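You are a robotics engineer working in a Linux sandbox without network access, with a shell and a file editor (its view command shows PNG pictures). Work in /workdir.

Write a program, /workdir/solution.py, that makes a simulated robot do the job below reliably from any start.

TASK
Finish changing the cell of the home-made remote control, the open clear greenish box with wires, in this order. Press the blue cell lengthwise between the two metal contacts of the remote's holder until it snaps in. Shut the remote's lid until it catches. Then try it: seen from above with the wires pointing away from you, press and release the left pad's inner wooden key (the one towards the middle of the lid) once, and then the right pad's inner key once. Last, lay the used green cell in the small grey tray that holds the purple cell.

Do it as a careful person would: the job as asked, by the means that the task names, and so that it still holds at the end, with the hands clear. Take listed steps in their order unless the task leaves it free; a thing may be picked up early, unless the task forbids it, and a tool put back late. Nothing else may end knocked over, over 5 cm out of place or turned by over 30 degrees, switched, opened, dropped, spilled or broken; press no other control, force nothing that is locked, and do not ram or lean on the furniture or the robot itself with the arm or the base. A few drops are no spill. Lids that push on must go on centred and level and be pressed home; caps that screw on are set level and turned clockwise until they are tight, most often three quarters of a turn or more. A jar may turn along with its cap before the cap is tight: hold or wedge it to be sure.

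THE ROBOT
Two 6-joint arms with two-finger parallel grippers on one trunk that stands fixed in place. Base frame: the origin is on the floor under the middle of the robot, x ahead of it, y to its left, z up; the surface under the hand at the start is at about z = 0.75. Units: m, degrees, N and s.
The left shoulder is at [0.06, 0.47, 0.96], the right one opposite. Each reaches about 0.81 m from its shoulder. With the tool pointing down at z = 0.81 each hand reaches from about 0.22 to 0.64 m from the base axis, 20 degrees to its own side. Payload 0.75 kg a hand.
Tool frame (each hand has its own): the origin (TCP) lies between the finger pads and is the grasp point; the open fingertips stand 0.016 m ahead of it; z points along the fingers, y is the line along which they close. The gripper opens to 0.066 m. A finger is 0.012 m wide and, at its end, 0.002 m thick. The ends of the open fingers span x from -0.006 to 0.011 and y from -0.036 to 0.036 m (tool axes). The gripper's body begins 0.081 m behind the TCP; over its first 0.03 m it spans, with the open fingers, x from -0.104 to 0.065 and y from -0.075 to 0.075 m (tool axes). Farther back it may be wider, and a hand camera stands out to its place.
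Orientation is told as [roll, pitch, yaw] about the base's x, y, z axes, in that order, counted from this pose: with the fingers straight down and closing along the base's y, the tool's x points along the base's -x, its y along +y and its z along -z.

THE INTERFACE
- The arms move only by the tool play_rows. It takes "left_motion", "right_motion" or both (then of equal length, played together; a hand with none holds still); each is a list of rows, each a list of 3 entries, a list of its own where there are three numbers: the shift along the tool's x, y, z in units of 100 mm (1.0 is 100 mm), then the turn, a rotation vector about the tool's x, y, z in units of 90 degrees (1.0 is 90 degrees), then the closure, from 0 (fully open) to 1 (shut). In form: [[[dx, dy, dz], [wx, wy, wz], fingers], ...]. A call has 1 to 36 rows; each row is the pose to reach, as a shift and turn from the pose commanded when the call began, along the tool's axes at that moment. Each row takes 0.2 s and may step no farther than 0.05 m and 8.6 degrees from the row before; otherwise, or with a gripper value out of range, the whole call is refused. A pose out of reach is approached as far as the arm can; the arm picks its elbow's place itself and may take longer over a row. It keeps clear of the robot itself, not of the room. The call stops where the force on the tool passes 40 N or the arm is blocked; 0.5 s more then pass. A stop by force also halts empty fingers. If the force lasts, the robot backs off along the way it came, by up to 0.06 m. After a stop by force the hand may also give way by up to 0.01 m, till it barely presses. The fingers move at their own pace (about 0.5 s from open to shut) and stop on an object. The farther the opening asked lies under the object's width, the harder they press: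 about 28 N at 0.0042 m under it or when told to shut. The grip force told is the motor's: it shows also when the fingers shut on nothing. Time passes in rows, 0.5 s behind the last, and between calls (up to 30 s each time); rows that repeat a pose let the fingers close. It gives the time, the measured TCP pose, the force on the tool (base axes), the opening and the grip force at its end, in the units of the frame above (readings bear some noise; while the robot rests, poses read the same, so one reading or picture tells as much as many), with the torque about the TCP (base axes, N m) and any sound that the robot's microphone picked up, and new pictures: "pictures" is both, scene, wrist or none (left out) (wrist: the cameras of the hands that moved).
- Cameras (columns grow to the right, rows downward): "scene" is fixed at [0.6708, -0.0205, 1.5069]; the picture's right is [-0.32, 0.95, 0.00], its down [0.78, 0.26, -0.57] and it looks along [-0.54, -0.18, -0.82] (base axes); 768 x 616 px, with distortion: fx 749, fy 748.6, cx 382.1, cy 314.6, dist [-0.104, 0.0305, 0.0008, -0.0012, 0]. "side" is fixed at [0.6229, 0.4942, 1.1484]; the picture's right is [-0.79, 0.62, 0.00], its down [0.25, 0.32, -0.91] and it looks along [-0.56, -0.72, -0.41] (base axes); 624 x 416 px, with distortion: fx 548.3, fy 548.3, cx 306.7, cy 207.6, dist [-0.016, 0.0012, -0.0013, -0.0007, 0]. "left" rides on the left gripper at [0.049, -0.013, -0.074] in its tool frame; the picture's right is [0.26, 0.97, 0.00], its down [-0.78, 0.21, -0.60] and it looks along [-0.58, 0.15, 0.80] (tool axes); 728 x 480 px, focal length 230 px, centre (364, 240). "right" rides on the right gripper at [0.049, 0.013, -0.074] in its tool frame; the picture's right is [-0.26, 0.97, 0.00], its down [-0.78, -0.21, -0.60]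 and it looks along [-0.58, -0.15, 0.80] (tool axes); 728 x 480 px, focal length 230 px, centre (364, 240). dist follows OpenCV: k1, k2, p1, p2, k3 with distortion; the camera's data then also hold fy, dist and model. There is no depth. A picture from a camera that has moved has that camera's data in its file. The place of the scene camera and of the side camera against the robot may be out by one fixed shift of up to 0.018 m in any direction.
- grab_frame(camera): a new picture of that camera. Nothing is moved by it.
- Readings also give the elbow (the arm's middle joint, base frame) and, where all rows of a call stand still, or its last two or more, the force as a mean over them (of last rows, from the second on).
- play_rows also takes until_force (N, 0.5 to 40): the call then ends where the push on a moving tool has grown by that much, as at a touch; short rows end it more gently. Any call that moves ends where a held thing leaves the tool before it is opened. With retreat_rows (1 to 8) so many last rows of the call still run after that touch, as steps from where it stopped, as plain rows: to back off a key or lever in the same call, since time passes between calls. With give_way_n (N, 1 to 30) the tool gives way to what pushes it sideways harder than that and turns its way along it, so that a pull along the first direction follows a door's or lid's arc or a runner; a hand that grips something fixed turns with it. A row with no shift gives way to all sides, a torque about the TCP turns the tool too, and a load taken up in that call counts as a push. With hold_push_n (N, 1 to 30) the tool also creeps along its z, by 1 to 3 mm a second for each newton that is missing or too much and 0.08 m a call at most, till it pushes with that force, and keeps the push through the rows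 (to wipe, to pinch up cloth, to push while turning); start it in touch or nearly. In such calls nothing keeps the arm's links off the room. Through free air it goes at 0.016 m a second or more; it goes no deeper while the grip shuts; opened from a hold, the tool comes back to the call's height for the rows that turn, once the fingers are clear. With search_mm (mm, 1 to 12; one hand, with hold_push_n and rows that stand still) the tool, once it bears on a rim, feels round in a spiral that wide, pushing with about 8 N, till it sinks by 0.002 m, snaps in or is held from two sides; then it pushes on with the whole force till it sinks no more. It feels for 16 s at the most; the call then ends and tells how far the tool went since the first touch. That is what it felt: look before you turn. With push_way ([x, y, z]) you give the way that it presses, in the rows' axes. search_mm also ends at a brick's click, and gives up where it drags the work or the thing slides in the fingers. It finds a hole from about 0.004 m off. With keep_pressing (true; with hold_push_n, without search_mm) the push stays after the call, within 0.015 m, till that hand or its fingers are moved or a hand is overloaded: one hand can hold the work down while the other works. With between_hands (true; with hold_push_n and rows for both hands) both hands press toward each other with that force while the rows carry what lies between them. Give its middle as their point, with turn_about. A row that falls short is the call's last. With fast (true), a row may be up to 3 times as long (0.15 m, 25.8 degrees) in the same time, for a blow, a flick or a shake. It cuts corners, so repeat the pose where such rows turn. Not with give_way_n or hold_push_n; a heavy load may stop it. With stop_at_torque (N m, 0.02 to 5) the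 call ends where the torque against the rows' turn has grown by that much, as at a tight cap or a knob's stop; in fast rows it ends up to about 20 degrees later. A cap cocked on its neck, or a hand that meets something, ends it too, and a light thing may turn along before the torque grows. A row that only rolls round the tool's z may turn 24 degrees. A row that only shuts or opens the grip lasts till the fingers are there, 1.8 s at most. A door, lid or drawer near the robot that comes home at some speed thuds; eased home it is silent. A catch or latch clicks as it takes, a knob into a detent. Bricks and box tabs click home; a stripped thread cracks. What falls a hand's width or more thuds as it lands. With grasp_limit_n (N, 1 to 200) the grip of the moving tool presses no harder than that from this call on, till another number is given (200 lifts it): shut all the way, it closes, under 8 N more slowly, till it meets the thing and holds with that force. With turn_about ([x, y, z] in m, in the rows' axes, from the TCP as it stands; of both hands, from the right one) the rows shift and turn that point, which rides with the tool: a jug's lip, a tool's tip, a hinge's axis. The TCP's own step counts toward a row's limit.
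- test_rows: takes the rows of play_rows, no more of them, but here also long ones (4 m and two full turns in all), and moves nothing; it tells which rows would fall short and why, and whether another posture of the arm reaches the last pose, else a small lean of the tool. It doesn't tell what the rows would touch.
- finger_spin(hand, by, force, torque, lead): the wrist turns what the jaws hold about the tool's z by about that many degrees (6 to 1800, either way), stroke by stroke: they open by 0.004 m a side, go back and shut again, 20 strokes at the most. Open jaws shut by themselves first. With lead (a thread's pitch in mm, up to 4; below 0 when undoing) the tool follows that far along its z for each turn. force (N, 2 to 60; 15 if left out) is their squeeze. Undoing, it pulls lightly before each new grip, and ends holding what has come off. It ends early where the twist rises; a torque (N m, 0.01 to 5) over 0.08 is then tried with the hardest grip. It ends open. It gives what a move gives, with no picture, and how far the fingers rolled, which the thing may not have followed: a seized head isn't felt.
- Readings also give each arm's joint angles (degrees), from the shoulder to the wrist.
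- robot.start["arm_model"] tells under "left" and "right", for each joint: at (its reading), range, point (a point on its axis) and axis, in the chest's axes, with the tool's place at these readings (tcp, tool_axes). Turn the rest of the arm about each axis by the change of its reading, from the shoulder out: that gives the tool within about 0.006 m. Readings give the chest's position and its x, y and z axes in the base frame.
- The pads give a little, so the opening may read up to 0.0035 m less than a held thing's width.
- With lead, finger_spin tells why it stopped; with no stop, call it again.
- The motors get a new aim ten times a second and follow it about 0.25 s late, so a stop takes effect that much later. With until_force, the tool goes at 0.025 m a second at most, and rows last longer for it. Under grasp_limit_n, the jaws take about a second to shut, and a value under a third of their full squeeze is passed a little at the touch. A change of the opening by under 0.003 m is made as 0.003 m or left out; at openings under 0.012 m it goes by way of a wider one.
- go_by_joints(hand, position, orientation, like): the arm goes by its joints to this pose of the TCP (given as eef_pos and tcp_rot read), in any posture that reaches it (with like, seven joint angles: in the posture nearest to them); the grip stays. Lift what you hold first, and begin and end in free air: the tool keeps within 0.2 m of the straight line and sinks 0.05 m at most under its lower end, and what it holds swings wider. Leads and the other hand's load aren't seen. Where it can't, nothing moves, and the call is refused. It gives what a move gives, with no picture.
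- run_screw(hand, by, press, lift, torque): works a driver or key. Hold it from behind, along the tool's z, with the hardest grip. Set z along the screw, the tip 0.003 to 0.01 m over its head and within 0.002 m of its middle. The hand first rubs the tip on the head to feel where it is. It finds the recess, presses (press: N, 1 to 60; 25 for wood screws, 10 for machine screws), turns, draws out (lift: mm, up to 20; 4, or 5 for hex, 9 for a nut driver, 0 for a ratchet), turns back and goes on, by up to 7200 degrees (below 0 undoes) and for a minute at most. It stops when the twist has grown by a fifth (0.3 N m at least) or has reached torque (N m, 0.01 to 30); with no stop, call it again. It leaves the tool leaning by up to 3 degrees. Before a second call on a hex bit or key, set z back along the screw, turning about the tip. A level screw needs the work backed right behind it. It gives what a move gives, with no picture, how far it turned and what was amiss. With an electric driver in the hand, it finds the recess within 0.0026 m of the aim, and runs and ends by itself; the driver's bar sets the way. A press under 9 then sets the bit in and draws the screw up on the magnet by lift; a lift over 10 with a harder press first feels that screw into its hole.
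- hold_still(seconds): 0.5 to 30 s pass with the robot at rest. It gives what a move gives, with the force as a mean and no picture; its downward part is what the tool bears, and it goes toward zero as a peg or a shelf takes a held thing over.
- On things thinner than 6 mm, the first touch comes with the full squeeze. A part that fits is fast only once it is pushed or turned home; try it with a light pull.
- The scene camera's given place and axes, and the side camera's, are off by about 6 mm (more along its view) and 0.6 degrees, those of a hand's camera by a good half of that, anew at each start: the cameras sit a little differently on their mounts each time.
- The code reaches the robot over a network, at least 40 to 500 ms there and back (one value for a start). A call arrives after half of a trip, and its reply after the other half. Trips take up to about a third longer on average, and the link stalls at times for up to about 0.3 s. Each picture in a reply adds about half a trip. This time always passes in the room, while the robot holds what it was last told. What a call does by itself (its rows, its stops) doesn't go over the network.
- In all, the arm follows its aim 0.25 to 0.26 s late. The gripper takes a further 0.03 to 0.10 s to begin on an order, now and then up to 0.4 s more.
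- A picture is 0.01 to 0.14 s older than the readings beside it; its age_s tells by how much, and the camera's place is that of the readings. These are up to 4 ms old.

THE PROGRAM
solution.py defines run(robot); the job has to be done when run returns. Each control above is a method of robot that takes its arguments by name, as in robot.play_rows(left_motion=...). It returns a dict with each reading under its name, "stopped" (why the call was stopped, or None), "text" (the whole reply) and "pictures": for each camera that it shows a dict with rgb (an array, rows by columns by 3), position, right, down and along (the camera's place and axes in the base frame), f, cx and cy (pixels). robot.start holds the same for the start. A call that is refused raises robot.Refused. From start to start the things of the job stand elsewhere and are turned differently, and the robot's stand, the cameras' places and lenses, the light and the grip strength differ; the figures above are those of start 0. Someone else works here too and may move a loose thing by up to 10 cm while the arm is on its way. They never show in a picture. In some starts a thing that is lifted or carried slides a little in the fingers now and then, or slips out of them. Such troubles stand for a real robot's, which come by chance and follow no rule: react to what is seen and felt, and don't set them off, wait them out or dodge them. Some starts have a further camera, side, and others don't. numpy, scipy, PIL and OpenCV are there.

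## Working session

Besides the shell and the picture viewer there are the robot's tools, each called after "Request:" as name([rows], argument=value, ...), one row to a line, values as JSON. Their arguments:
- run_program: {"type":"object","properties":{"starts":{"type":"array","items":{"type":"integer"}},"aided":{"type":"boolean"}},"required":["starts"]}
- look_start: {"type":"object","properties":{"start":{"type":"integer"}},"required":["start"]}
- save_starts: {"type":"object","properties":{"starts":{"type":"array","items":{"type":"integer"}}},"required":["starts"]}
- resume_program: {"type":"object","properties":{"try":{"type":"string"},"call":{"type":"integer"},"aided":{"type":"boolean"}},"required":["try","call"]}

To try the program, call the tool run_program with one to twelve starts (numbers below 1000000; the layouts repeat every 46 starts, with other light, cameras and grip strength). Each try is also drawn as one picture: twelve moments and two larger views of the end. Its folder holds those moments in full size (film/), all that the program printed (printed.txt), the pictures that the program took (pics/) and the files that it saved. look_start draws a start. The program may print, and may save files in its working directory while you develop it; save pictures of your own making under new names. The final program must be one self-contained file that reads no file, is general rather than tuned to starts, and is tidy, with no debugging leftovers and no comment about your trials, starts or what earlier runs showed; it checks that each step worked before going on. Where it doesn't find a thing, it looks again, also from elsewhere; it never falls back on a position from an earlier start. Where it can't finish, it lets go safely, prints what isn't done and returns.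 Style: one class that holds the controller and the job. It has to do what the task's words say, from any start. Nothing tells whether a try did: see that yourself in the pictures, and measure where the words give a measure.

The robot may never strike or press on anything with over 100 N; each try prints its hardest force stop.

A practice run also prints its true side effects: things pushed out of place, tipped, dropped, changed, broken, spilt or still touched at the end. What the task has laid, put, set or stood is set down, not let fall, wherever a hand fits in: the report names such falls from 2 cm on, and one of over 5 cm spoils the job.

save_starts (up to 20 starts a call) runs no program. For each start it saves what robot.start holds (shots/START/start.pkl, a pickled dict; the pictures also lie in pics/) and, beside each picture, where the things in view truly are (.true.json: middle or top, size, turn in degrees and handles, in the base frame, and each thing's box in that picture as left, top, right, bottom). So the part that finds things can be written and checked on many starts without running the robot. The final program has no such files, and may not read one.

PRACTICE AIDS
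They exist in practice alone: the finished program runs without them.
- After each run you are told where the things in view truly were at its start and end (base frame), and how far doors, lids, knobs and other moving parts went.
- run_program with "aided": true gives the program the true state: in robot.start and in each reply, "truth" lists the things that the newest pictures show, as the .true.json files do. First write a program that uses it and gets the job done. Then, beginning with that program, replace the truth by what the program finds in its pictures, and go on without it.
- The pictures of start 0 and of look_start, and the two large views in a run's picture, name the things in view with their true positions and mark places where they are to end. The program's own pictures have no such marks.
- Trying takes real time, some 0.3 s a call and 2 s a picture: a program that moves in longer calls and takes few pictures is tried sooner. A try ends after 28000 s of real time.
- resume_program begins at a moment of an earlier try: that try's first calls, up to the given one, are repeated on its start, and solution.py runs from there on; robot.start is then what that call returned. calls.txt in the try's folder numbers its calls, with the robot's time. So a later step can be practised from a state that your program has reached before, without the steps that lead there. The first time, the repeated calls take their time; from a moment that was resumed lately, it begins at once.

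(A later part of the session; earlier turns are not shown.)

```bash
cd /workdir; for s in 81 83; do grep -B7 -A4 '!!.*force' runs/068_start$s/log.txt | cut -c1-150; echo; done; python ins.py 068
```

```text
inspect remote t=137/145
   34 right remote [0.85] 0.2s d[ 0.9  0.1 -1.1] tip[ 13.4   1.5 105.1] lid 122 rc [ 480 -106] 162
raise_lid right t=148/152
   35 right remote [0.82] 0.3s d[-3.5  1.5  0. ] tip[  0.1 -60.4 109.2] lid 122 rc [ 480 -106] 162
     move right 153.0 4 err [1.8 3.3 4.9] str 0.968 lean 10
   36 right remote [0.77] 0.2s d[-0.7  0.3  0.2] tip[  0.8 -69.3  84.6] lid 122 rc [ 480 -106] 162
   37 right remote [0.72] 0.1s d[-0.5  0.4  0.3] tip[  2.6 -70.9  43.8] lid 122 rc [ 480 -106] 162
  !! 158.3 stopped in row 3 (right hand): the force on the tool passed its limit at 40 N (the readings are from after the stop); the commanded pose is
     move right 161.4 3 err [-0.9 -0.6 -3.7] str 0.967 lean 11
     move right 161.4 1 err [-0.9 -0.6 -3.7] str 0.967 lean 11
swing_lid right t=173/176
   38 right remote [0.06, 0.88] 4.1s d[ -3.2 -13.1  -0.1] tip[  4.7 -40.  105.9] lid 93 rc [ 474 -118] 162

     move right 82.4 3 err [ 1.5 -1.9 -1. ] str 0.983 lean 9
   25 right remote [0.7] 0.2s d[ 2.9 -2.2 -0.1] tip[ -1.7 -22.7  11.2] cell[ -0.6 -22.1  16.4] [-0.7  1.2] true[  0.9 -21.1  18. ] lid 121 rc [418  -1
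   HELD+2.5 -0.4,0.1,16.1 -1d tip10 T0.9,18
 leave_in_remote right t=82/91
     move right 87.0 4 err [-0.4 -2.6 -3.3] str 0.983 lean 8
   26 right remote [0.74] 0.2s d[-1.3 -2.  -5.1] tip[  0.7 -21.   23.6] lid 122 rc [417  -3] -34
   FREE True -0.2
  !! 89.3 stopped in row 3 (right hand): the force on the tool passed its limit at 40 N (the readings are from after the stop); the commanded pose is 
  !! 91.8 stopped in row 4 (right hand): the force on the tool passed its limit at 40 N (the readings are from after the stop); the commanded pose is 
SETBACK 92.8 RuntimeError('the right arm was stopped (stopped in row 4 (right hand): the force on the tool passed its limit at 40 N (the readings are 
recover t=93/99
     move right 95.2 6 err [ 2.9 -1.2 -1.4] str 0.948 lean 5
inspect remote t=95/100

068_83 n5 met +0.8,1.6,21.1 tip15 T2.1,22 rel -0.4,0.1,16.1 -1d tip10 T0.9,18 L9 s1 o-0 p-4 r5 BAD z3 t40
068_82 n4 met +2.3,-0.1,22.5 tip16 T1.4,23 rel 1.0,1.4,17.7 -1d tip11 T0.3,18 L10 s1 o-0 p-4 r10 ok z14 t-4
068_79 n5 met +2.6,0.8,21.9 tip15 T2.1,22 rel 1.2,-0.5,17.8 -1d tip11 T0.8,18 L3 s1 o0 p0 r0 ok z14 t-2
10 all; 8 low
```

Request:
run_program(starts=[147,206,215,99,104,96,193,261], aided=true)

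```text
start 147: the program crashed; ended at 0 s after 0 calls; force stops 0; side effects: none; picture: runs/070_start147/film.png
truly, at the start (base frame, m): remote control middle [0.496, 0.001, 0.76], turned 97.0 degrees; remote control lid middle [0.557, 0.007, 0.792], turned to 120.3 degrees (shut 0.0, open 125.0); left pad inner key middle [0.567, -0.01, 0.795], slid to -0.0 (shut 0.0, open 0.002); right pad inner key middle [0.562, 0.031, 0.797], slid to -0.0 (shut 0.0, open 0.002); lithium cell middle [0.27, -0.059, 0.757], turned 41.0 degrees; cell tray top [0.34, 0.05, 0.753], turned -90.0 degrees; lithium cell middle [0.3, -0.22, 0.757], turned -90.0 degrees; craft stick middle [0.44, 0.135, 0.751], turned -87.0 degrees; blue and red wire middle [0.388, 0.054, 0.762]; green and black wire middle [0.39, 0.054, 0.761]; craft stick middle [0.447, 0.162, 0.751], turned -80.0 degrees; near gear motor middle [0.439, 0.085, 0.755], turned -62.0 degrees; near gear motor flag middle [0.459, 0.095, 0.755], turned to 0.0 degrees (shut 0.0, open 360.0); lithium cell middle [0.364, 0.05, 0.761], turned -89.0 degrees; near small motor middle [0.445, 0.065, 0.758], turned -80.0 degrees; near small motor flag middle [0.45, 0.066, 0.758], turned to -0.0 degrees (shut 0.0, open 360.0)
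truly, at the end (base frame, m): remote control middle [0.496, 0.001, 0.76], turned 97.0 degrees; remote control lid middle [0.557, 0.007, 0.792], turned to 120.3 degrees (shut 0.0, open 125.0); left pad inner key middle [0.567, -0.01, 0.795], slid to -0.0 (shut 0.0, open 0.002); right pad inner key middle [0.562, 0.031, 0.797], slid to -0.0 (shut 0.0, open 0.002); lithium cell middle [0.27, -0.059, 0.757], turned 41.0 degrees; cell tray top [0.34, 0.05, 0.753], turned -90.0 degrees; lithium cell middle [0.3, -0.22, 0.757], turned -90.0 degrees; craft stick middle [0.44, 0.135, 0.751], turned -87.0 degrees; blue and red wire middle [0.388, 0.054, 0.762]; green and black wire middle [0.39, 0.054, 0.761]; craft stick middle [0.447, 0.162, 0.751], turned -80.0 degrees; near gear motor middle [0.439, 0.085, 0.755], turned -62.0 degrees; near gear motor flag middle [0.459, 0.095, 0.755], turned to 0.0 degrees (shut 0.0, open 360.0); lithium cell middle [0.364, 0.05, 0.761], turned -89.0 degrees; near small motor middle [0.445, 0.065, 0.758], turned -80.0 degrees; near small motor flag middle [0.45, 0.066, 0.758], turned to -0.0 degrees (shut 0.0, open 360.0)
truly, parts that move: remote control lid turns from 0 (shut) to 125 (open) degrees: 120.3 at the start, 120.3 to 120.3 on the way, 120.3 at the end; left pad inner key slides from 0 (shut) to 2 (open) mm: -0 at the start, -0 to -0 on the way, -0 at the end; right pad inner key slides from 0 (shut) to 2 (open) mm: -0 at the start, -0 to -0 on the way, -0 at the end; near gear motor flag turns from 0 (shut) to 360 (open) degrees: 0 at the start, 0 to 0 on the way, 0 at the end; near small motor flag turns from 0 (shut) to 360 (open) degrees: -0 at the start, -0 to -0 on the way, -0 at the end
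Traceback (most recent call last):
  File "solution.py", line 1839, in run
    s=int(os.getcwd().split('start')[-1]); p={81:(0.447,-0.19),85:(0.39,-0.11)}[s]
                                             ~~~~~~~~~~~~~~~~~~~~~~~~~~~~~~~~~~^^^
KeyError: 147

start 206: the program crashed; ended at 0 s after 0 calls; force stops 0; side effects: none; picture: runs/070_start206/film.png
truly, at the start (base frame, m): remote control middle [0.399, 0.014, 0.779], turned 56.0 degrees; remote control lid middle [0.456, -0.025, 0.773], turned to 122.2 degrees (shut 0.0, open 125.0); left pad inner key middle [0.453, -0.044, 0.771], slid to -0.0 (shut 0.0, open 0.002); right pad inner key middle [0.477, -0.011, 0.773], slid to -0.0 (shut 0.0, open 0.002); lithium cell middle [0.303, 0.083, 0.757], turned -96.0 degrees; cell tray top [0.39, 0.15, 0.753], turned -90.0 degrees; lithium cell middle [0.35, -0.12, 0.757], turned -90.0 degrees; left pad outer key middle [0.439, -0.068, 0.771], slid to -0.0 (shut 0.0, open 0.002); left pad forward key middle [0.457, -0.062, 0.777], slid to -0.0 (shut 0.0, open 0.002); left pad reverse key middle [0.436, -0.049, 0.765], slid to -0.0 (shut 0.0, open 0.002); right pad forward key middle [0.495, -0.008, 0.779], slid to -0.0 (shut 0.0, open 0.002); near gear motor flag middle [0.476, -0.019, 0.755], turned to 0.0 degrees (shut 0.0, open 360.0); right pad reverse key middle [0.474, 0.006, 0.767], slid to -0.0 (shut 0.0, open 0.002); near gear motor middle [0.467, 0.002, 0.755], turned -156.0 degrees; right pad outer key middle [0.491, 0.01, 0.774], slid to -0.0 (shut 0.0, open 0.002); near small motor middle [0.401, 0.025, 0.758], turned -9.0 degrees
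truly, at the end (base frame, m): remote control middle [0.399, 0.014, 0.779], turned 56.0 degrees; remote control lid middle [0.456, -0.025, 0.773], turned to 122.2 degrees (shut 0.0, open 125.0); left pad inner key middle [0.453, -0.044, 0.771], slid to -0.0 (shut 0.0, open 0.002); right pad inner key middle [0.477, -0.011, 0.773], slid to -0.0 (shut 0.0, open 0.002); lithium cell middle [0.303, 0.083, 0.757], turned -96.0 degrees; cell tray top [0.39, 0.15, 0.753], turned -90.0 degrees; lithium cell middle [0.35, -0.12, 0.757], turned -90.0 degrees; left pad outer key middle [0.439, -0.068, 0.771], slid to -0.0 (shut 0.0, open 0.002); left pad forward key middle [0.457, -0.062, 0.777], slid to -0.0 (shut 0.0, open 0.002); left pad reverse key middle [0.436, -0.049, 0.765], slid to -0.0 (shut 0.0, open 0.002); right pad forward key middle [0.495, -0.008, 0.779], slid to -0.0 (shut 0.0, open 0.002); near gear motor flag middle [0.476, -0.019, 0.755], turned to 0.0 degrees (shut 0.0, open 360.0); right pad reverse key middle [0.474, 0.006, 0.767], slid to -0.0 (shut 0.0, open 0.002); near gear motor middle [0.467, 0.002, 0.755], turned -156.0 degrees; right pad outer key middle [0.491, 0.01, 0.774], slid to -0.0 (shut 0.0, open 0.002); near small motor middle [0.401, 0.025, 0.758], turned -9.0 degrees
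truly, parts that move: remote control lid turns from 0 (shut) to 125 (open) degrees: 122.2 at the start, 122.2 to 122.2 on the way, 122.2 at the end; left pad inner key slides from 0 (shut) to 2 (open) mm: -0 at the start, -0 to -0 on the way, -0 at the end; right pad inner key slides from 0 (shut) to 2 (open) mm: -0 at the start, -0 to -0 on the way, -0 at the end; left pad outer key slides from 0 (shut) to 2 (open) mm: -0 at the start, -0 to -0 on the way, -0 at the end; left pad forward key slides from 0 (shut) to 2 (open) mm: -0 at the start, -0 to -0 on the way, -0 at the end; left pad reverse key slides from 0 (shut) to 2 (open) mm: -0 at the start, -0 to -0 on the way, -0 at the end; right pad forward key slides from 0 (shut) to 2 (open) mm: -0 at the start, -0 to -0 on the way, -0 at the end; near gear motor flag turns from 0 (shut) to 360 (open) degrees: 0 at the start, 0 to 0 on the way, 0 at the end
Traceback (most recent call last):
  File "solution.py", line 1839, in run
    s=int(os.getcwd().split('start')[-1]); p={81:(0.447,-0.19),85:(0.39,-0.11)}[s]
                                             ~~~~~~~~~~~~~~~~~~~~~~~~~~~~~~~~~~^^^
KeyError: 206

start 215: the program crashed; ended at 0 s after 0 calls; force stops 0; side effects: none; picture: runs/070_start215/film.png
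truly, at the start (base frame, m): remote control middle [0.465, -0.027, 0.76], turned 110.0 degrees; remote control lid middle [0.523, -0.007, 0.792], turned to 121.1 degrees (shut 0.0, open 125.0); left pad inner key middle [0.537, -0.02, 0.795], slid to -0.0 (shut 0.0, open 0.002); right pad inner key middle [0.523, 0.018, 0.796], slid to -0.0 (shut 0.0, open 0.002); lithium cell middle [0.302, 0.051, 0.757], turned -80.0 degrees; cell tray top [0.39, 0.1, 0.753], turned -90.0 degrees; cell tray middle [0.39, 0.1, 0.757], turned -90.0 degrees; lithium cell middle [0.414, 0.1, 0.761], turned -89.0 degrees; near small motor flag middle [0.41, -0.007, 0.759], turned to 2.7 degrees (shut 0.0, open 360.0); near small motor middle [0.411, -0.011, 0.76], turned 16.0 degrees; lithium cell middle [0.35, -0.17, 0.757], turned -90.0 degrees; blue and red wire middle [0.313, -0.027, 0.753]; right pad outer key middle [0.514, 0.041, 0.796], slid to -0.0 (shut 0.0, open 0.002); green and black wire middle [0.312, -0.029, 0.753]; far gear motor middle [0.359, -0.032, 0.755], turned -81.0 degrees; far gear motor flag middle [0.381, -0.028, 0.755], turned to -0.0 degrees (shut 0.0, open 360.0)
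truly, at the end (base frame, m): remote control middle [0.465, -0.027, 0.76], turned 110.0 degrees; remote control lid middle [0.523, -0.007, 0.792], turned to 121.1 degrees (shut 0.0, open 125.0); left pad inner key middle [0.537, -0.02, 0.795], slid to -0.0 (shut 0.0, open 0.002); right pad inner key middle [0.523, 0.018, 0.796], slid to -0.0 (shut 0.0, open 0.002); lithium cell middle [0.302, 0.051, 0.757], turned -80.0 degrees; cell tray top [0.39, 0.1, 0.753], turned -90.0 degrees; cell tray middle [0.39, 0.1, 0.757], turned -90.0 degrees; lithium cell middle [0.414, 0.1, 0.761], turned -89.0 degrees; near small motor flag middle [0.41, -0.007, 0.759], turned to 2.7 degrees (shut 0.0, open 360.0); near small motor middle [0.411, -0.011, 0.76], turned 16.0 degrees; lithium cell middle [0.35, -0.17, 0.757], turned -90.0 degrees; blue and red wire middle [0.313, -0.027, 0.753]; right pad outer key middle [0.514, 0.041, 0.796], slid to -0.0 (shut 0.0, open 0.002); green and black wire middle [0.312, -0.029, 0.753]; far gear motor middle [0.359, -0.032, 0.755], turned -81.0 degrees; far gear motor flag middle [0.381, -0.028, 0.755], turned to -0.0 degrees (shut 0.0, open 360.0)
truly, parts that move: remote control lid turns from 0 (shut) to 125 (open) degrees: 121.1 at the start, 121.1 to 121.1 on the way, 121.1 at the end; left pad inner key slides from 0 (shut) to 2 (open) mm: -0 at the start, -0 to -0 on the way, -0 at the end; right pad inner key slides from 0 (shut) to 2 (open) mm: -0 at the start, -0 to -0 on the way, -0 at the end; near small motor flag turns from 0 (shut) to 360 (open) degrees: 2.7 at the start, 2.7 to 2.7 on the way, 2.7 at the end; right pad outer key slides from 0 (shut) to 2 (open) mm: -0 at the start, -0 to -0 on the way, -0 at the end;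 far gear motor flag turns from 0 (shut) to 360 (open) degrees: -0 at the start, -0 to -0 on the way, -0 at the end
Traceback (most recent call last):
  File "solution.py", line 1839, in run
    s=int(os.getcwd().split('start')[-1]); p={81:(0.447,-0.19),85:(0.39,-0.11)}[s]
                                             ~~~~~~~~~~~~~~~~~~~~~~~~~~~~~~~~~~^^^
KeyError: 215

start 99: the program crashed; ended at 0 s after 0 calls; force stops 0; side effects: none; picture: runs/070_start99/film.png
truly, at the start (base frame, m): remote control middle [0.512, 0.024, 0.76], turned 102.0 degrees; remote control lid middle [0.572, 0.037, 0.792], turned to 120.2 degrees (shut 0.0, open 125.0); left pad inner key middle [0.583, 0.021, 0.795], slid to -0.0 (shut 0.0, open 0.002); right pad inner key middle [0.575, 0.061, 0.797], slid to -0.0 (shut 0.0, open 0.002); lithium cell middle [0.324, 0.022, 0.757], turned 74.0 degrees; cell tray top [0.39, 0.05, 0.753], turned -90.0 degrees; green and black wire middle [0.401, 0.057, 0.769]; blue and red wire middle [0.399, 0.057, 0.768]; near gear motor middle [0.447, 0.103, 0.755], turned -57.0 degrees; near gear motor flag middle [0.466, 0.115, 0.755], turned to 0.0 degrees (shut 0.0, open 360.0); lithium cell middle [0.414, 0.05, 0.761], turned -89.0 degrees; near small motor middle [0.455, 0.084, 0.758], turned -76.0 degrees; near small motor flag middle [0.46, 0.085, 0.758], turned to -0.0 degrees (shut 0.0, open 360.0); cell tray middle [0.39, 0.05, 0.757], turned -90.0 degrees; craft stick middle [0.49, 0.135, 0.751], turned -87.0 degrees; lithium cell middle [0.35, -0.22, 0.757], turned -90.0 degrees
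truly, at the end (base frame, m): remote control middle [0.512, 0.024, 0.76], turned 102.0 degrees; remote control lid middle [0.572, 0.037, 0.792], turned to 120.2 degrees (shut 0.0, open 125.0); left pad inner key middle [0.583, 0.021, 0.795], slid to -0.0 (shut 0.0, open 0.002); right pad inner key middle [0.575, 0.061, 0.797], slid to -0.0 (shut 0.0, open 0.002); lithium cell middle [0.324, 0.022, 0.757], turned 74.0 degrees; cell tray top [0.39, 0.05, 0.753], turned -90.0 degrees; green and black wire middle [0.401, 0.057, 0.769]; blue and red wire middle [0.399, 0.057, 0.768]; near gear motor middle [0.447, 0.103, 0.755], turned -57.0 degrees; near gear motor flag middle [0.466, 0.115, 0.755], turned to 0.0 degrees (shut 0.0, open 360.0); lithium cell middle [0.414, 0.05, 0.761], turned -89.0 degrees; near small motor middle [0.455, 0.084, 0.758], turned -76.0 degrees; near small motor flag middle [0.46, 0.085, 0.758], turned to -0.0 degrees (shut 0.0, open 360.0); cell tray middle [0.39, 0.05, 0.757], turned -90.0 degrees; craft stick middle [0.49, 0.135, 0.751], turned -87.0 degrees; lithium cell middle [0.35, -0.22, 0.757], turned -90.0 degrees
truly, parts that move: remote control lid turns from 0 (shut) to 125 (open) degrees: 120.2 at the start, 120.2 to 120.2 on the way, 120.2 at the end; left pad inner key slides from 0 (shut) to 2 (open) mm: -0 at the start, -0 to -0 on the way, -0 at the end; right pad inner key slides from 0 (shut) to 2 (open) mm: -0 at the start, -0 to -0 on the way, -0 at the end; near gear motor flag turns from 0 (shut) to 360 (open) degrees: 0 at the start, 0 to 0 on the way, 0 at the end; near small motor flag turns from 0 (shut) to 360 (open) degrees: -0 at the start, -0 to -0 on the way, -0 at the end
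Traceback (most recent call last):
  File "solution.py", line 1839, in run
    s=int(os.getcwd().split('start')[-1]); p={81:(0.447,-0.19),85:(0.39,-0.11)}[s]
                                             ~~~~~~~~~~~~~~~~~~~~~~~~~~~~~~~~~~^^^
KeyError: 99

start 104: the program crashed; ended at 0 s after 0 calls; force stops 0; side effects: none; picture: runs/070_start104/film.png
truly, at the start (base frame, m): remote control middle [0.391, -0.203, 0.76], turned -87.0 degrees; remote control lid middle [0.33, -0.205, 0.792], turned to 120.2 degrees (shut 0.0, open 125.0); left pad inner key middle [0.321, -0.188, 0.795], slid to -0.0 (shut 0.0, open 0.002); right pad inner key middle [0.322, -0.228, 0.797], slid to -0.0 (shut 0.0, open 0.002); lithium cell middle [0.273, -0.023, 0.757], turned 107.0 degrees; cell tray top [0.34, 0.05, 0.753], turned -90.0 degrees; spare motor middle [0.385, -0.46, 0.758], turned -30.0 degrees; solder coil middle [0.44, -0.49, 0.754], turned -90.0 degrees; brass tip cleaner middle [0.525, -0.465, 0.761], turned -90.0 degrees; near gear motor flag middle [0.421, -0.3, 0.755], turned to 0.0 degrees (shut 0.0, open 360.0); right pad outer key middle [0.324, -0.253, 0.796], slid to -0.0 (shut 0.0, open 0.002); near gear motor middle [0.442, -0.291, 0.755], turned 113.0 degrees; right pad forward key middle [0.316, -0.241, 0.809], slid to -0.0 (shut 0.0, open 0.002); spare motor middle [0.39, -0.56, 0.758], turned -110.0 degrees; near small motor flag middle [0.432, -0.272, 0.758], turned to -0.0 degrees (shut 0.0, open 360.0); near small motor middle [0.437, -0.271, 0.758], turned 95.0 degrees
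truly, at the end (base frame, m): remote control middle [0.391, -0.203, 0.76], turned -87.0 degrees; remote control lid middle [0.33, -0.205, 0.792], turned to 120.2 degrees (shut 0.0, open 125.0); left pad inner key middle [0.321, -0.188, 0.795], slid to -0.0 (shut 0.0, open 0.002); right pad inner key middle [0.322, -0.228, 0.797], slid to -0.0 (shut 0.0, open 0.002); lithium cell middle [0.273, -0.023, 0.757], turned 107.0 degrees; cell tray top [0.34, 0.05, 0.753], turned -90.0 degrees; spare motor middle [0.385, -0.46, 0.758], turned -30.0 degrees; solder coil middle [0.44, -0.49, 0.754], turned -90.0 degrees; brass tip cleaner middle [0.525, -0.465, 0.761], turned -90.0 degrees; near gear motor flag middle [0.421, -0.3, 0.755], turned to 0.0 degrees (shut 0.0, open 360.0); right pad outer key middle [0.324, -0.253, 0.796], slid to -0.0 (shut 0.0, open 0.002); near gear motor middle [0.442, -0.291, 0.755], turned 113.0 degrees; right pad forward key middle [0.316, -0.241, 0.809], slid to -0.0 (shut 0.0, open 0.002); spare motor middle [0.39, -0.56, 0.758], turned -110.0 degrees; near small motor flag middle [0.432, -0.272, 0.758], turned to -0.0 degrees (shut 0.0, open 360.0); near small motor middle [0.437, -0.271, 0.758], turned 95.0 degrees
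truly, parts that move: remote control lid turns from 0 (shut) to 125 (open) degrees: 120.2 at the start, 120.2 to 120.2 on the way, 120.2 at the end; left pad inner key slides from 0 (shut) to 2 (open) mm: -0 at the start, -0 to -0 on the way, -0 at the end; right pad inner key slides from 0 (shut) to 2 (open) mm: -0 at the start, -0 to -0 on the way, -0 at the end; near gear motor flag turns from 0 (shut) to 360 (open) degrees: 0 at the start, 0 to 0 on the way, 0 at the end; right pad outer key slides from 0 (shut) to 2 (open) mm: -0 at the start, -0 to -0 on the way, -0 at the end; right pad forward key slides from 0 (shut) to 2 (open) mm: -0 at the start, -0 to -0 on the way, -0 at the end; near small motor flag turns from 0 (shut) to 360 (open) degrees: -0 at the start, -0 to -0 on the way, -0 at the end
Traceback (most recent call last):
  File "solution.py", line 1839, in run
    s=int(os.getcwd().split('start')[-1]); p={81:(0.447,-0.19),85:(0.39,-0.11)}[s]
                                             ~~~~~~~~~~~~~~~~~~~~~~~~~~~~~~~~~~^^^
KeyError: 104

start 96: the program crashed; ended at 0 s after 0 calls; force stops 0; side effects: none; picture: runs/070_start96/film.png
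truly, at the start (base frame, m): remote control middle [0.34, -0.123, 0.76], turned 101.0 degrees; remote control lid middle [0.4, -0.111, 0.792], turned to 120.2 degrees (shut 0.0, open 125.0); left pad inner key middle [0.411, -0.127, 0.795], slid to -0.0 (shut 0.0, open 0.002); right pad inner key middle [0.404, -0.087, 0.797], slid to -0.0 (shut 0.0, open 0.002); lithium cell middle [0.247, 0.02, 0.757], turned -177.0 degrees; cell tray top [0.34, 0.05, 0.753], turned -90.0 degrees; left pad forward key middle [0.421, -0.139, 0.808], slid to -0.0 (shut 0.0, open 0.002); left pad outer key middle [0.417, -0.154, 0.797], slid to -0.0 (shut 0.0, open 0.002); left pad reverse key middle [0.408, -0.142, 0.785], slid to -0.0 (shut 0.0, open 0.002); right pad forward key middle [0.408, -0.073, 0.809], slid to -0.0 (shut 0.0, open 0.002); lithium cell middle [0.3, -0.22, 0.757], turned -90.0 degrees; right pad outer key middle [0.399, -0.063, 0.796], slid to -0.0 (shut 0.0, open 0.002); right pad reverse key middle [0.395, -0.077, 0.785], slid to -0.0 (shut 0.0, open 0.002); far small motor flag middle [0.252, -0.128, 0.758], turned to -0.0 degrees (shut 0.0, open 360.0); far small motor middle [0.247, -0.129, 0.758], turned -80.0 degrees; far gear motor flag middle [0.257, -0.11, 0.755], turned to -0.0 degrees (shut 0.0, open 360.0)
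truly, at the end (base frame, m): remote control middle [0.34, -0.123, 0.76], turned 101.0 degrees; remote control lid middle [0.4, -0.111, 0.792], turned to 120.2 degrees (shut 0.0, open 125.0); left pad inner key middle [0.411, -0.127, 0.795], slid to -0.0 (shut 0.0, open 0.002); right pad inner key middle [0.404, -0.087, 0.797], slid to -0.0 (shut 0.0, open 0.002); lithium cell middle [0.247, 0.02, 0.757], turned -177.0 degrees; cell tray top [0.34, 0.05, 0.753], turned -90.0 degrees; left pad forward key middle [0.421, -0.139, 0.808], slid to -0.0 (shut 0.0, open 0.002); left pad outer key middle [0.417, -0.154, 0.797], slid to -0.0 (shut 0.0, open 0.002); left pad reverse key middle [0.408, -0.142, 0.785], slid to -0.0 (shut 0.0, open 0.002); right pad forward key middle [0.408, -0.073, 0.809], slid to -0.0 (shut 0.0, open 0.002); lithium cell middle [0.3, -0.22, 0.757], turned -90.0 degrees; right pad outer key middle [0.399, -0.063, 0.796], slid to -0.0 (shut 0.0, open 0.002); right pad reverse key middle [0.395, -0.077, 0.785], slid to -0.0 (shut 0.0, open 0.002); far small motor flag middle [0.252, -0.128, 0.758], turned to -0.0 degrees (shut 0.0, open 360.0); far small motor middle [0.247, -0.129, 0.758], turned -80.0 degrees; far gear motor flag middle [0.257, -0.11, 0.755], turned to -0.0 degrees (shut 0.0, open 360.0)
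truly, parts that move: remote control lid turns from 0 (shut) to 125 (open) degrees: 120.2 at the start, 120.2 to 120.2 on the way, 120.2 at the end; left pad inner key slides from 0 (shut) to 2 (open) mm: -0 at the start, -0 to -0 on the way, -0 at the end; right pad inner key slides from 0 (shut) to 2 (open) mm: -0 at the start, -0 to -0 on the way, -0 at the end; left pad forward key slides from 0 (shut) to 2 (open) mm: -0 at the start, -0 to -0 on the way, -0 at the end; left pad outer key slides from 0 (shut) to 2 (open) mm: -0 at the start, -0 to -0 on the way, -0 at the end; left pad reverse key slides from 0 (shut) to 2 (open) mm: -0 at the start, -0 to -0 on the way, -0 at the end; right pad forward key slides from 0 (shut) to 2 (open) mm: -0 at the start, -0 to -0 on the way, -0 at the end; right pad outer key slides from 0 (shut) to 2 (open) mm: -0 at the start, -0 to -0 on the way, -0 at the end
Traceback (most recent call last):
  File "solution.py", line 1839, in run
    s=int(os.getcwd().split('start')[-1]); p={81:(0.447,-0.19),85:(0.39,-0.11)}[s]
                                             ~~~~~~~~~~~~~~~~~~~~~~~~~~~~~~~~~~^^^
KeyError: 96

start 193: the program crashed; ended at 0 s after 0 calls; force stops 0; side effects: none; picture: runs/070_start193/film.png
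truly, at the start (base frame, m): remote control middle [0.496, 0.001, 0.76], turned 97.0 degrees; remote control lid middle [0.557, 0.007, 0.792], turned to 120.3 degrees (shut 0.0, open 125.0); left pad inner key middle [0.567, -0.01, 0.795], slid to -0.0 (shut 0.0, open 0.002); right pad inner key middle [0.562, 0.031, 0.797], slid to -0.0 (shut 0.0, open 0.002); lithium cell middle [0.27, -0.059, 0.757], turned 41.0 degrees; cell tray top [0.34, 0.05, 0.753], turned -90.0 degrees; lithium cell middle [0.3, -0.22, 0.757], turned -90.0 degrees; lithium cell middle [0.364, 0.05, 0.761], turned -89.0 degrees; blue and red wire middle [0.388, 0.054, 0.762]; green and black wire middle [0.39, 0.054, 0.761]; cell tray middle [0.34, 0.05, 0.757], turned -90.0 degrees; craft stick middle [0.44, 0.135, 0.751], turned -87.0 degrees; near gear motor middle [0.439, 0.085, 0.755], turned -62.0 degrees; far gear motor flag middle [0.47, -0.103, 0.755], turned to -0.0 degrees (shut 0.0, open 360.0); far small motor middle [0.419, -0.015, 0.758], turned -34.0 degrees; far small motor flag middle [0.422, -0.011, 0.758], turned to -6.0 degrees (shut 0.0, open 360.0)
truly, at the end (base frame, m): remote control middle [0.496, 0.001, 0.76], turned 97.0 degrees; remote control lid middle [0.557, 0.007, 0.792], turned to 120.3 degrees (shut 0.0, open 125.0); left pad inner key middle [0.567, -0.01, 0.795], slid to -0.0 (shut 0.0, open 0.002); right pad inner key middle [0.562, 0.031, 0.797], slid to -0.0 (shut 0.0, open 0.002); lithium cell middle [0.27, -0.059, 0.757], turned 41.0 degrees; cell tray top [0.34, 0.05, 0.753], turned -90.0 degrees; lithium cell middle [0.3, -0.22, 0.757], turned -90.0 degrees; lithium cell middle [0.364, 0.05, 0.761], turned -89.0 degrees; blue and red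 wire middle [0.388, 0.054, 0.762]; green and black wire middle [0.39, 0.054, 0.761]; cell tray middle [0.34, 0.05, 0.757], turned -90.0 degrees; craft stick middle [0.44, 0.135, 0.751], turned -87.0 degrees; near gear motor middle [0.439, 0.085, 0.755], turned -62.0 degrees; far gear motor flag middle [0.47, -0.103, 0.755], turned to -0.0 degrees (shut 0.0, open 360.0); far small motor middle [0.419, -0.015, 0.758], turned -34.0 degrees; far small motor flag middle [0.422, -0.011, 0.758], turned to -6.0 degrees (shut 0.0, open 360.0)
truly, parts that move: remote control lid turns from 0 (shut) to 125 (open) degrees: 120.3 at the start, 120.3 to 120.3 on the way, 120.3 at the end; left pad inner key slides from 0 (shut) to 2 (open) mm: -0 at the start, -0 to -0 on the way, -0 at the end; right pad inner key slides from 0 (shut) to 2 (open) mm: -0 at the start, -0 to -0 on the way, -0 at the end; far gear motor flag turns from 0 (shut) to 360 (open) degrees: -0 at the start, -0 to -0 on the way, -0 at the end; far small motor flag turns from 0 (shut) to 360 (open) degrees: -6 at the start, -6 to -6 on the way, -6 at the end
Traceback (most recent call last):
  File "solution.py", line 1839, in run
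    s=int(os.getcwd().split('start')[-1]); p={81:(0.447,-0.19),85:(0.39,-0.11)}[s]
                                             ~~~~~~~~~~~~~~~~~~~~~~~~~~~~~~~~~~^^^
KeyError: 193

start 261: the program crashed; ended at 0 s after 0 calls; force stops 0; side effects: none; picture: runs/070_start261/film.png
truly, at the start (base frame, m): remote control middle [0.465, -0.027, 0.76], turned 110.0 degrees; remote control lid middle [0.523, -0.007, 0.792], turned to 121.1 degrees (shut 0.0, open 125.0); left pad inner key middle [0.537, -0.02, 0.795], slid to -0.0 (shut 0.0, open 0.002); right pad inner key middle [0.523, 0.018, 0.796], slid to -0.0 (shut 0.0, open 0.002); lithium cell middle [0.302, 0.051, 0.757], turned -80.0 degrees; cell tray top [0.39, 0.1, 0.753], turned -90.0 degrees; lithium cell middle [0.414, 0.1, 0.761], turned -89.0 degrees; cell tray middle [0.39, 0.1, 0.757], turned -90.0 degrees; craft stick middle [0.49, 0.185, 0.751], turned -87.0 degrees; right pad outer key middle [0.514, 0.041, 0.796], slid to -0.0 (shut 0.0, open 0.002); right pad forward key middle [0.526, 0.032, 0.808], slid to -0.0 (shut 0.0, open 0.002); craft stick middle [0.497, 0.212, 0.751], turned -80.0 degrees; right pad reverse key middle [0.513, 0.026, 0.785], slid to -0.0 (shut 0.0, open 0.002); craft stick middle [0.504, 0.239, 0.751], turned -87.0 degrees; near small motor flag middle [0.41, -0.006, 0.759], turned to 2.7 degrees (shut 0.0, open 360.0); near small motor middle [0.411, -0.011, 0.76], turned 16.0 degrees
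truly, at the end (base frame, m): remote control middle [0.465, -0.027, 0.76], turned 110.0 degrees; remote control lid middle [0.523, -0.007, 0.792], turned to 121.1 degrees (shut 0.0, open 125.0); left pad inner key middle [0.537, -0.02, 0.795], slid to -0.0 (shut 0.0, open 0.002); right pad inner key middle [0.523, 0.018, 0.796], slid to -0.0 (shut 0.0, open 0.002); lithium cell middle [0.302, 0.051, 0.757], turned -80.0 degrees; cell tray top [0.39, 0.1, 0.753], turned -90.0 degrees; lithium cell middle [0.414, 0.1, 0.761], turned -89.0 degrees; cell tray middle [0.39, 0.1, 0.757], turned -90.0 degrees; craft stick middle [0.49, 0.185, 0.751], turned -87.0 degrees; right pad outer key middle [0.514, 0.041, 0.796], slid to -0.0 (shut 0.0, open 0.002); right pad forward key middle [0.526, 0.032, 0.808], slid to -0.0 (shut 0.0, open 0.002); craft stick middle [0.497, 0.212, 0.751], turned -80.0 degrees; right pad reverse key middle [0.513, 0.026, 0.785], slid to -0.0 (shut 0.0, open 0.002); craft stick middle [0.504, 0.239, 0.751], turned -87.0 degrees; near small motor flag middle [0.41, -0.006, 0.759], turned to 2.7 degrees (shut 0.0, open 360.0); near small motor middle [0.411, -0.011, 0.76], turned 16.0 degrees
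truly, parts that move: remote control lid turns from 0 (shut) to 125 (open) degrees: 121.1 at the start, 121.1 to 121.1 on the way, 121.1 at the end; left pad inner key slides from 0 (shut) to 2 (open) mm: -0 at the start, -0 to -0 on the way, -0 at the end; right pad inner key slides from 0 (shut) to 2 (open) mm: -0 at the start, -0 to -0 on the way, -0 at the end; right pad outer key slides from 0 (shut) to 2 (open) mm: -0 at the start, -0 to -0 on the way, -0 at the end; right pad forward key slides from 0 (shut) to 2 (open) mm: -0 at the start, -0 to -0 on the way, -0 at the end; right pad reverse key slides from 0 (shut) to 2 (open) mm: -0 at the start, -0 to -0 on the way, -0 at the end; near small motor flag turns from 0 (shut) to 360 (open) degrees: 2.7 at the start, 2.7 to 2.7 on the way, 2.7 at the end
Traceback (most recent call last):
  File "solution.py", line 1839, in run
    s=int(os.getcwd().split('start')[-1]); p={81:(0.447,-0.19),85:(0.39,-0.11)}[s]
                                             ~~~~~~~~~~~~~~~~~~~~~~~~~~~~~~~~~~^^^
KeyError: 261
```

```bash
cd /workdir && cat build.sh && ./build.sh dbg.py x1.py && wc -l solution.py src/* && cat x1.py
```

```text
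#!/bin/bash
cd /workdir; cat src/*.py > lib.py; if [ -n "$1" ]; then cat lib.py "$@" > solution.py; else cp lib.py solution.py; fi; python -m py_compile solution.py
  1849 solution.py
    56 src/10_geometry.py
    90 src/20_pictures.py
    60 src/25_fingers.py
   113 src/30_cells.py
   184 src/35_align.py
    51 src/37_models.py
    90 src/38_models.py
   140 src/40_arm.py
   145 src/50_plan.py
   794 src/60_job.py
  3572 total
_sc=Dbg.shift_cell
def shift_cell(self,arm,grip,slide,height,turn):
    c=_sc(self,arm,grip,slide,height,turn); T=self.true_of('remote'); tr=carry(inv(T),self.truth['blue']['centre'])*1e3 if T is not None and 'blue' in self.truth else np.zeros(3)
    self.say('   HELD%+.1f'%(slide*1e3),'%.1f,%.1f,%.1f'%tuple((c[:3,3]-(0,SEAT[1],0))*1e3),'%.0fd'%(c[2,0]*57.3),'tip%.0f'%(1e3*fingertips(inv(self.places['remote'])@arm.at,arm.opening)[:,2].min()),'T%.1f,%.0f'%(tr[0],tr[2])); return c
Dbg.shift_cell=shift_cell
_lo=leads_over
def leads_over(*a):
    r=_lo(*a)
    if len(r): J.say('   LEADS',len(r),r.min(0)[:2]*1e3,r.max(0)[:2]*1e3)
    return r
_cf=Dbg.comes_free
def comes_free(self,arm):
    p=self.places['remote']; r=_cf(self,arm); self.say('   FREE',r,'%.1f'%(1e3*(carry(inv(p)@self.places['remote'],SEAT)[2]-SEAT[2]))); return r
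Dbg.comes_free=comes_free
```

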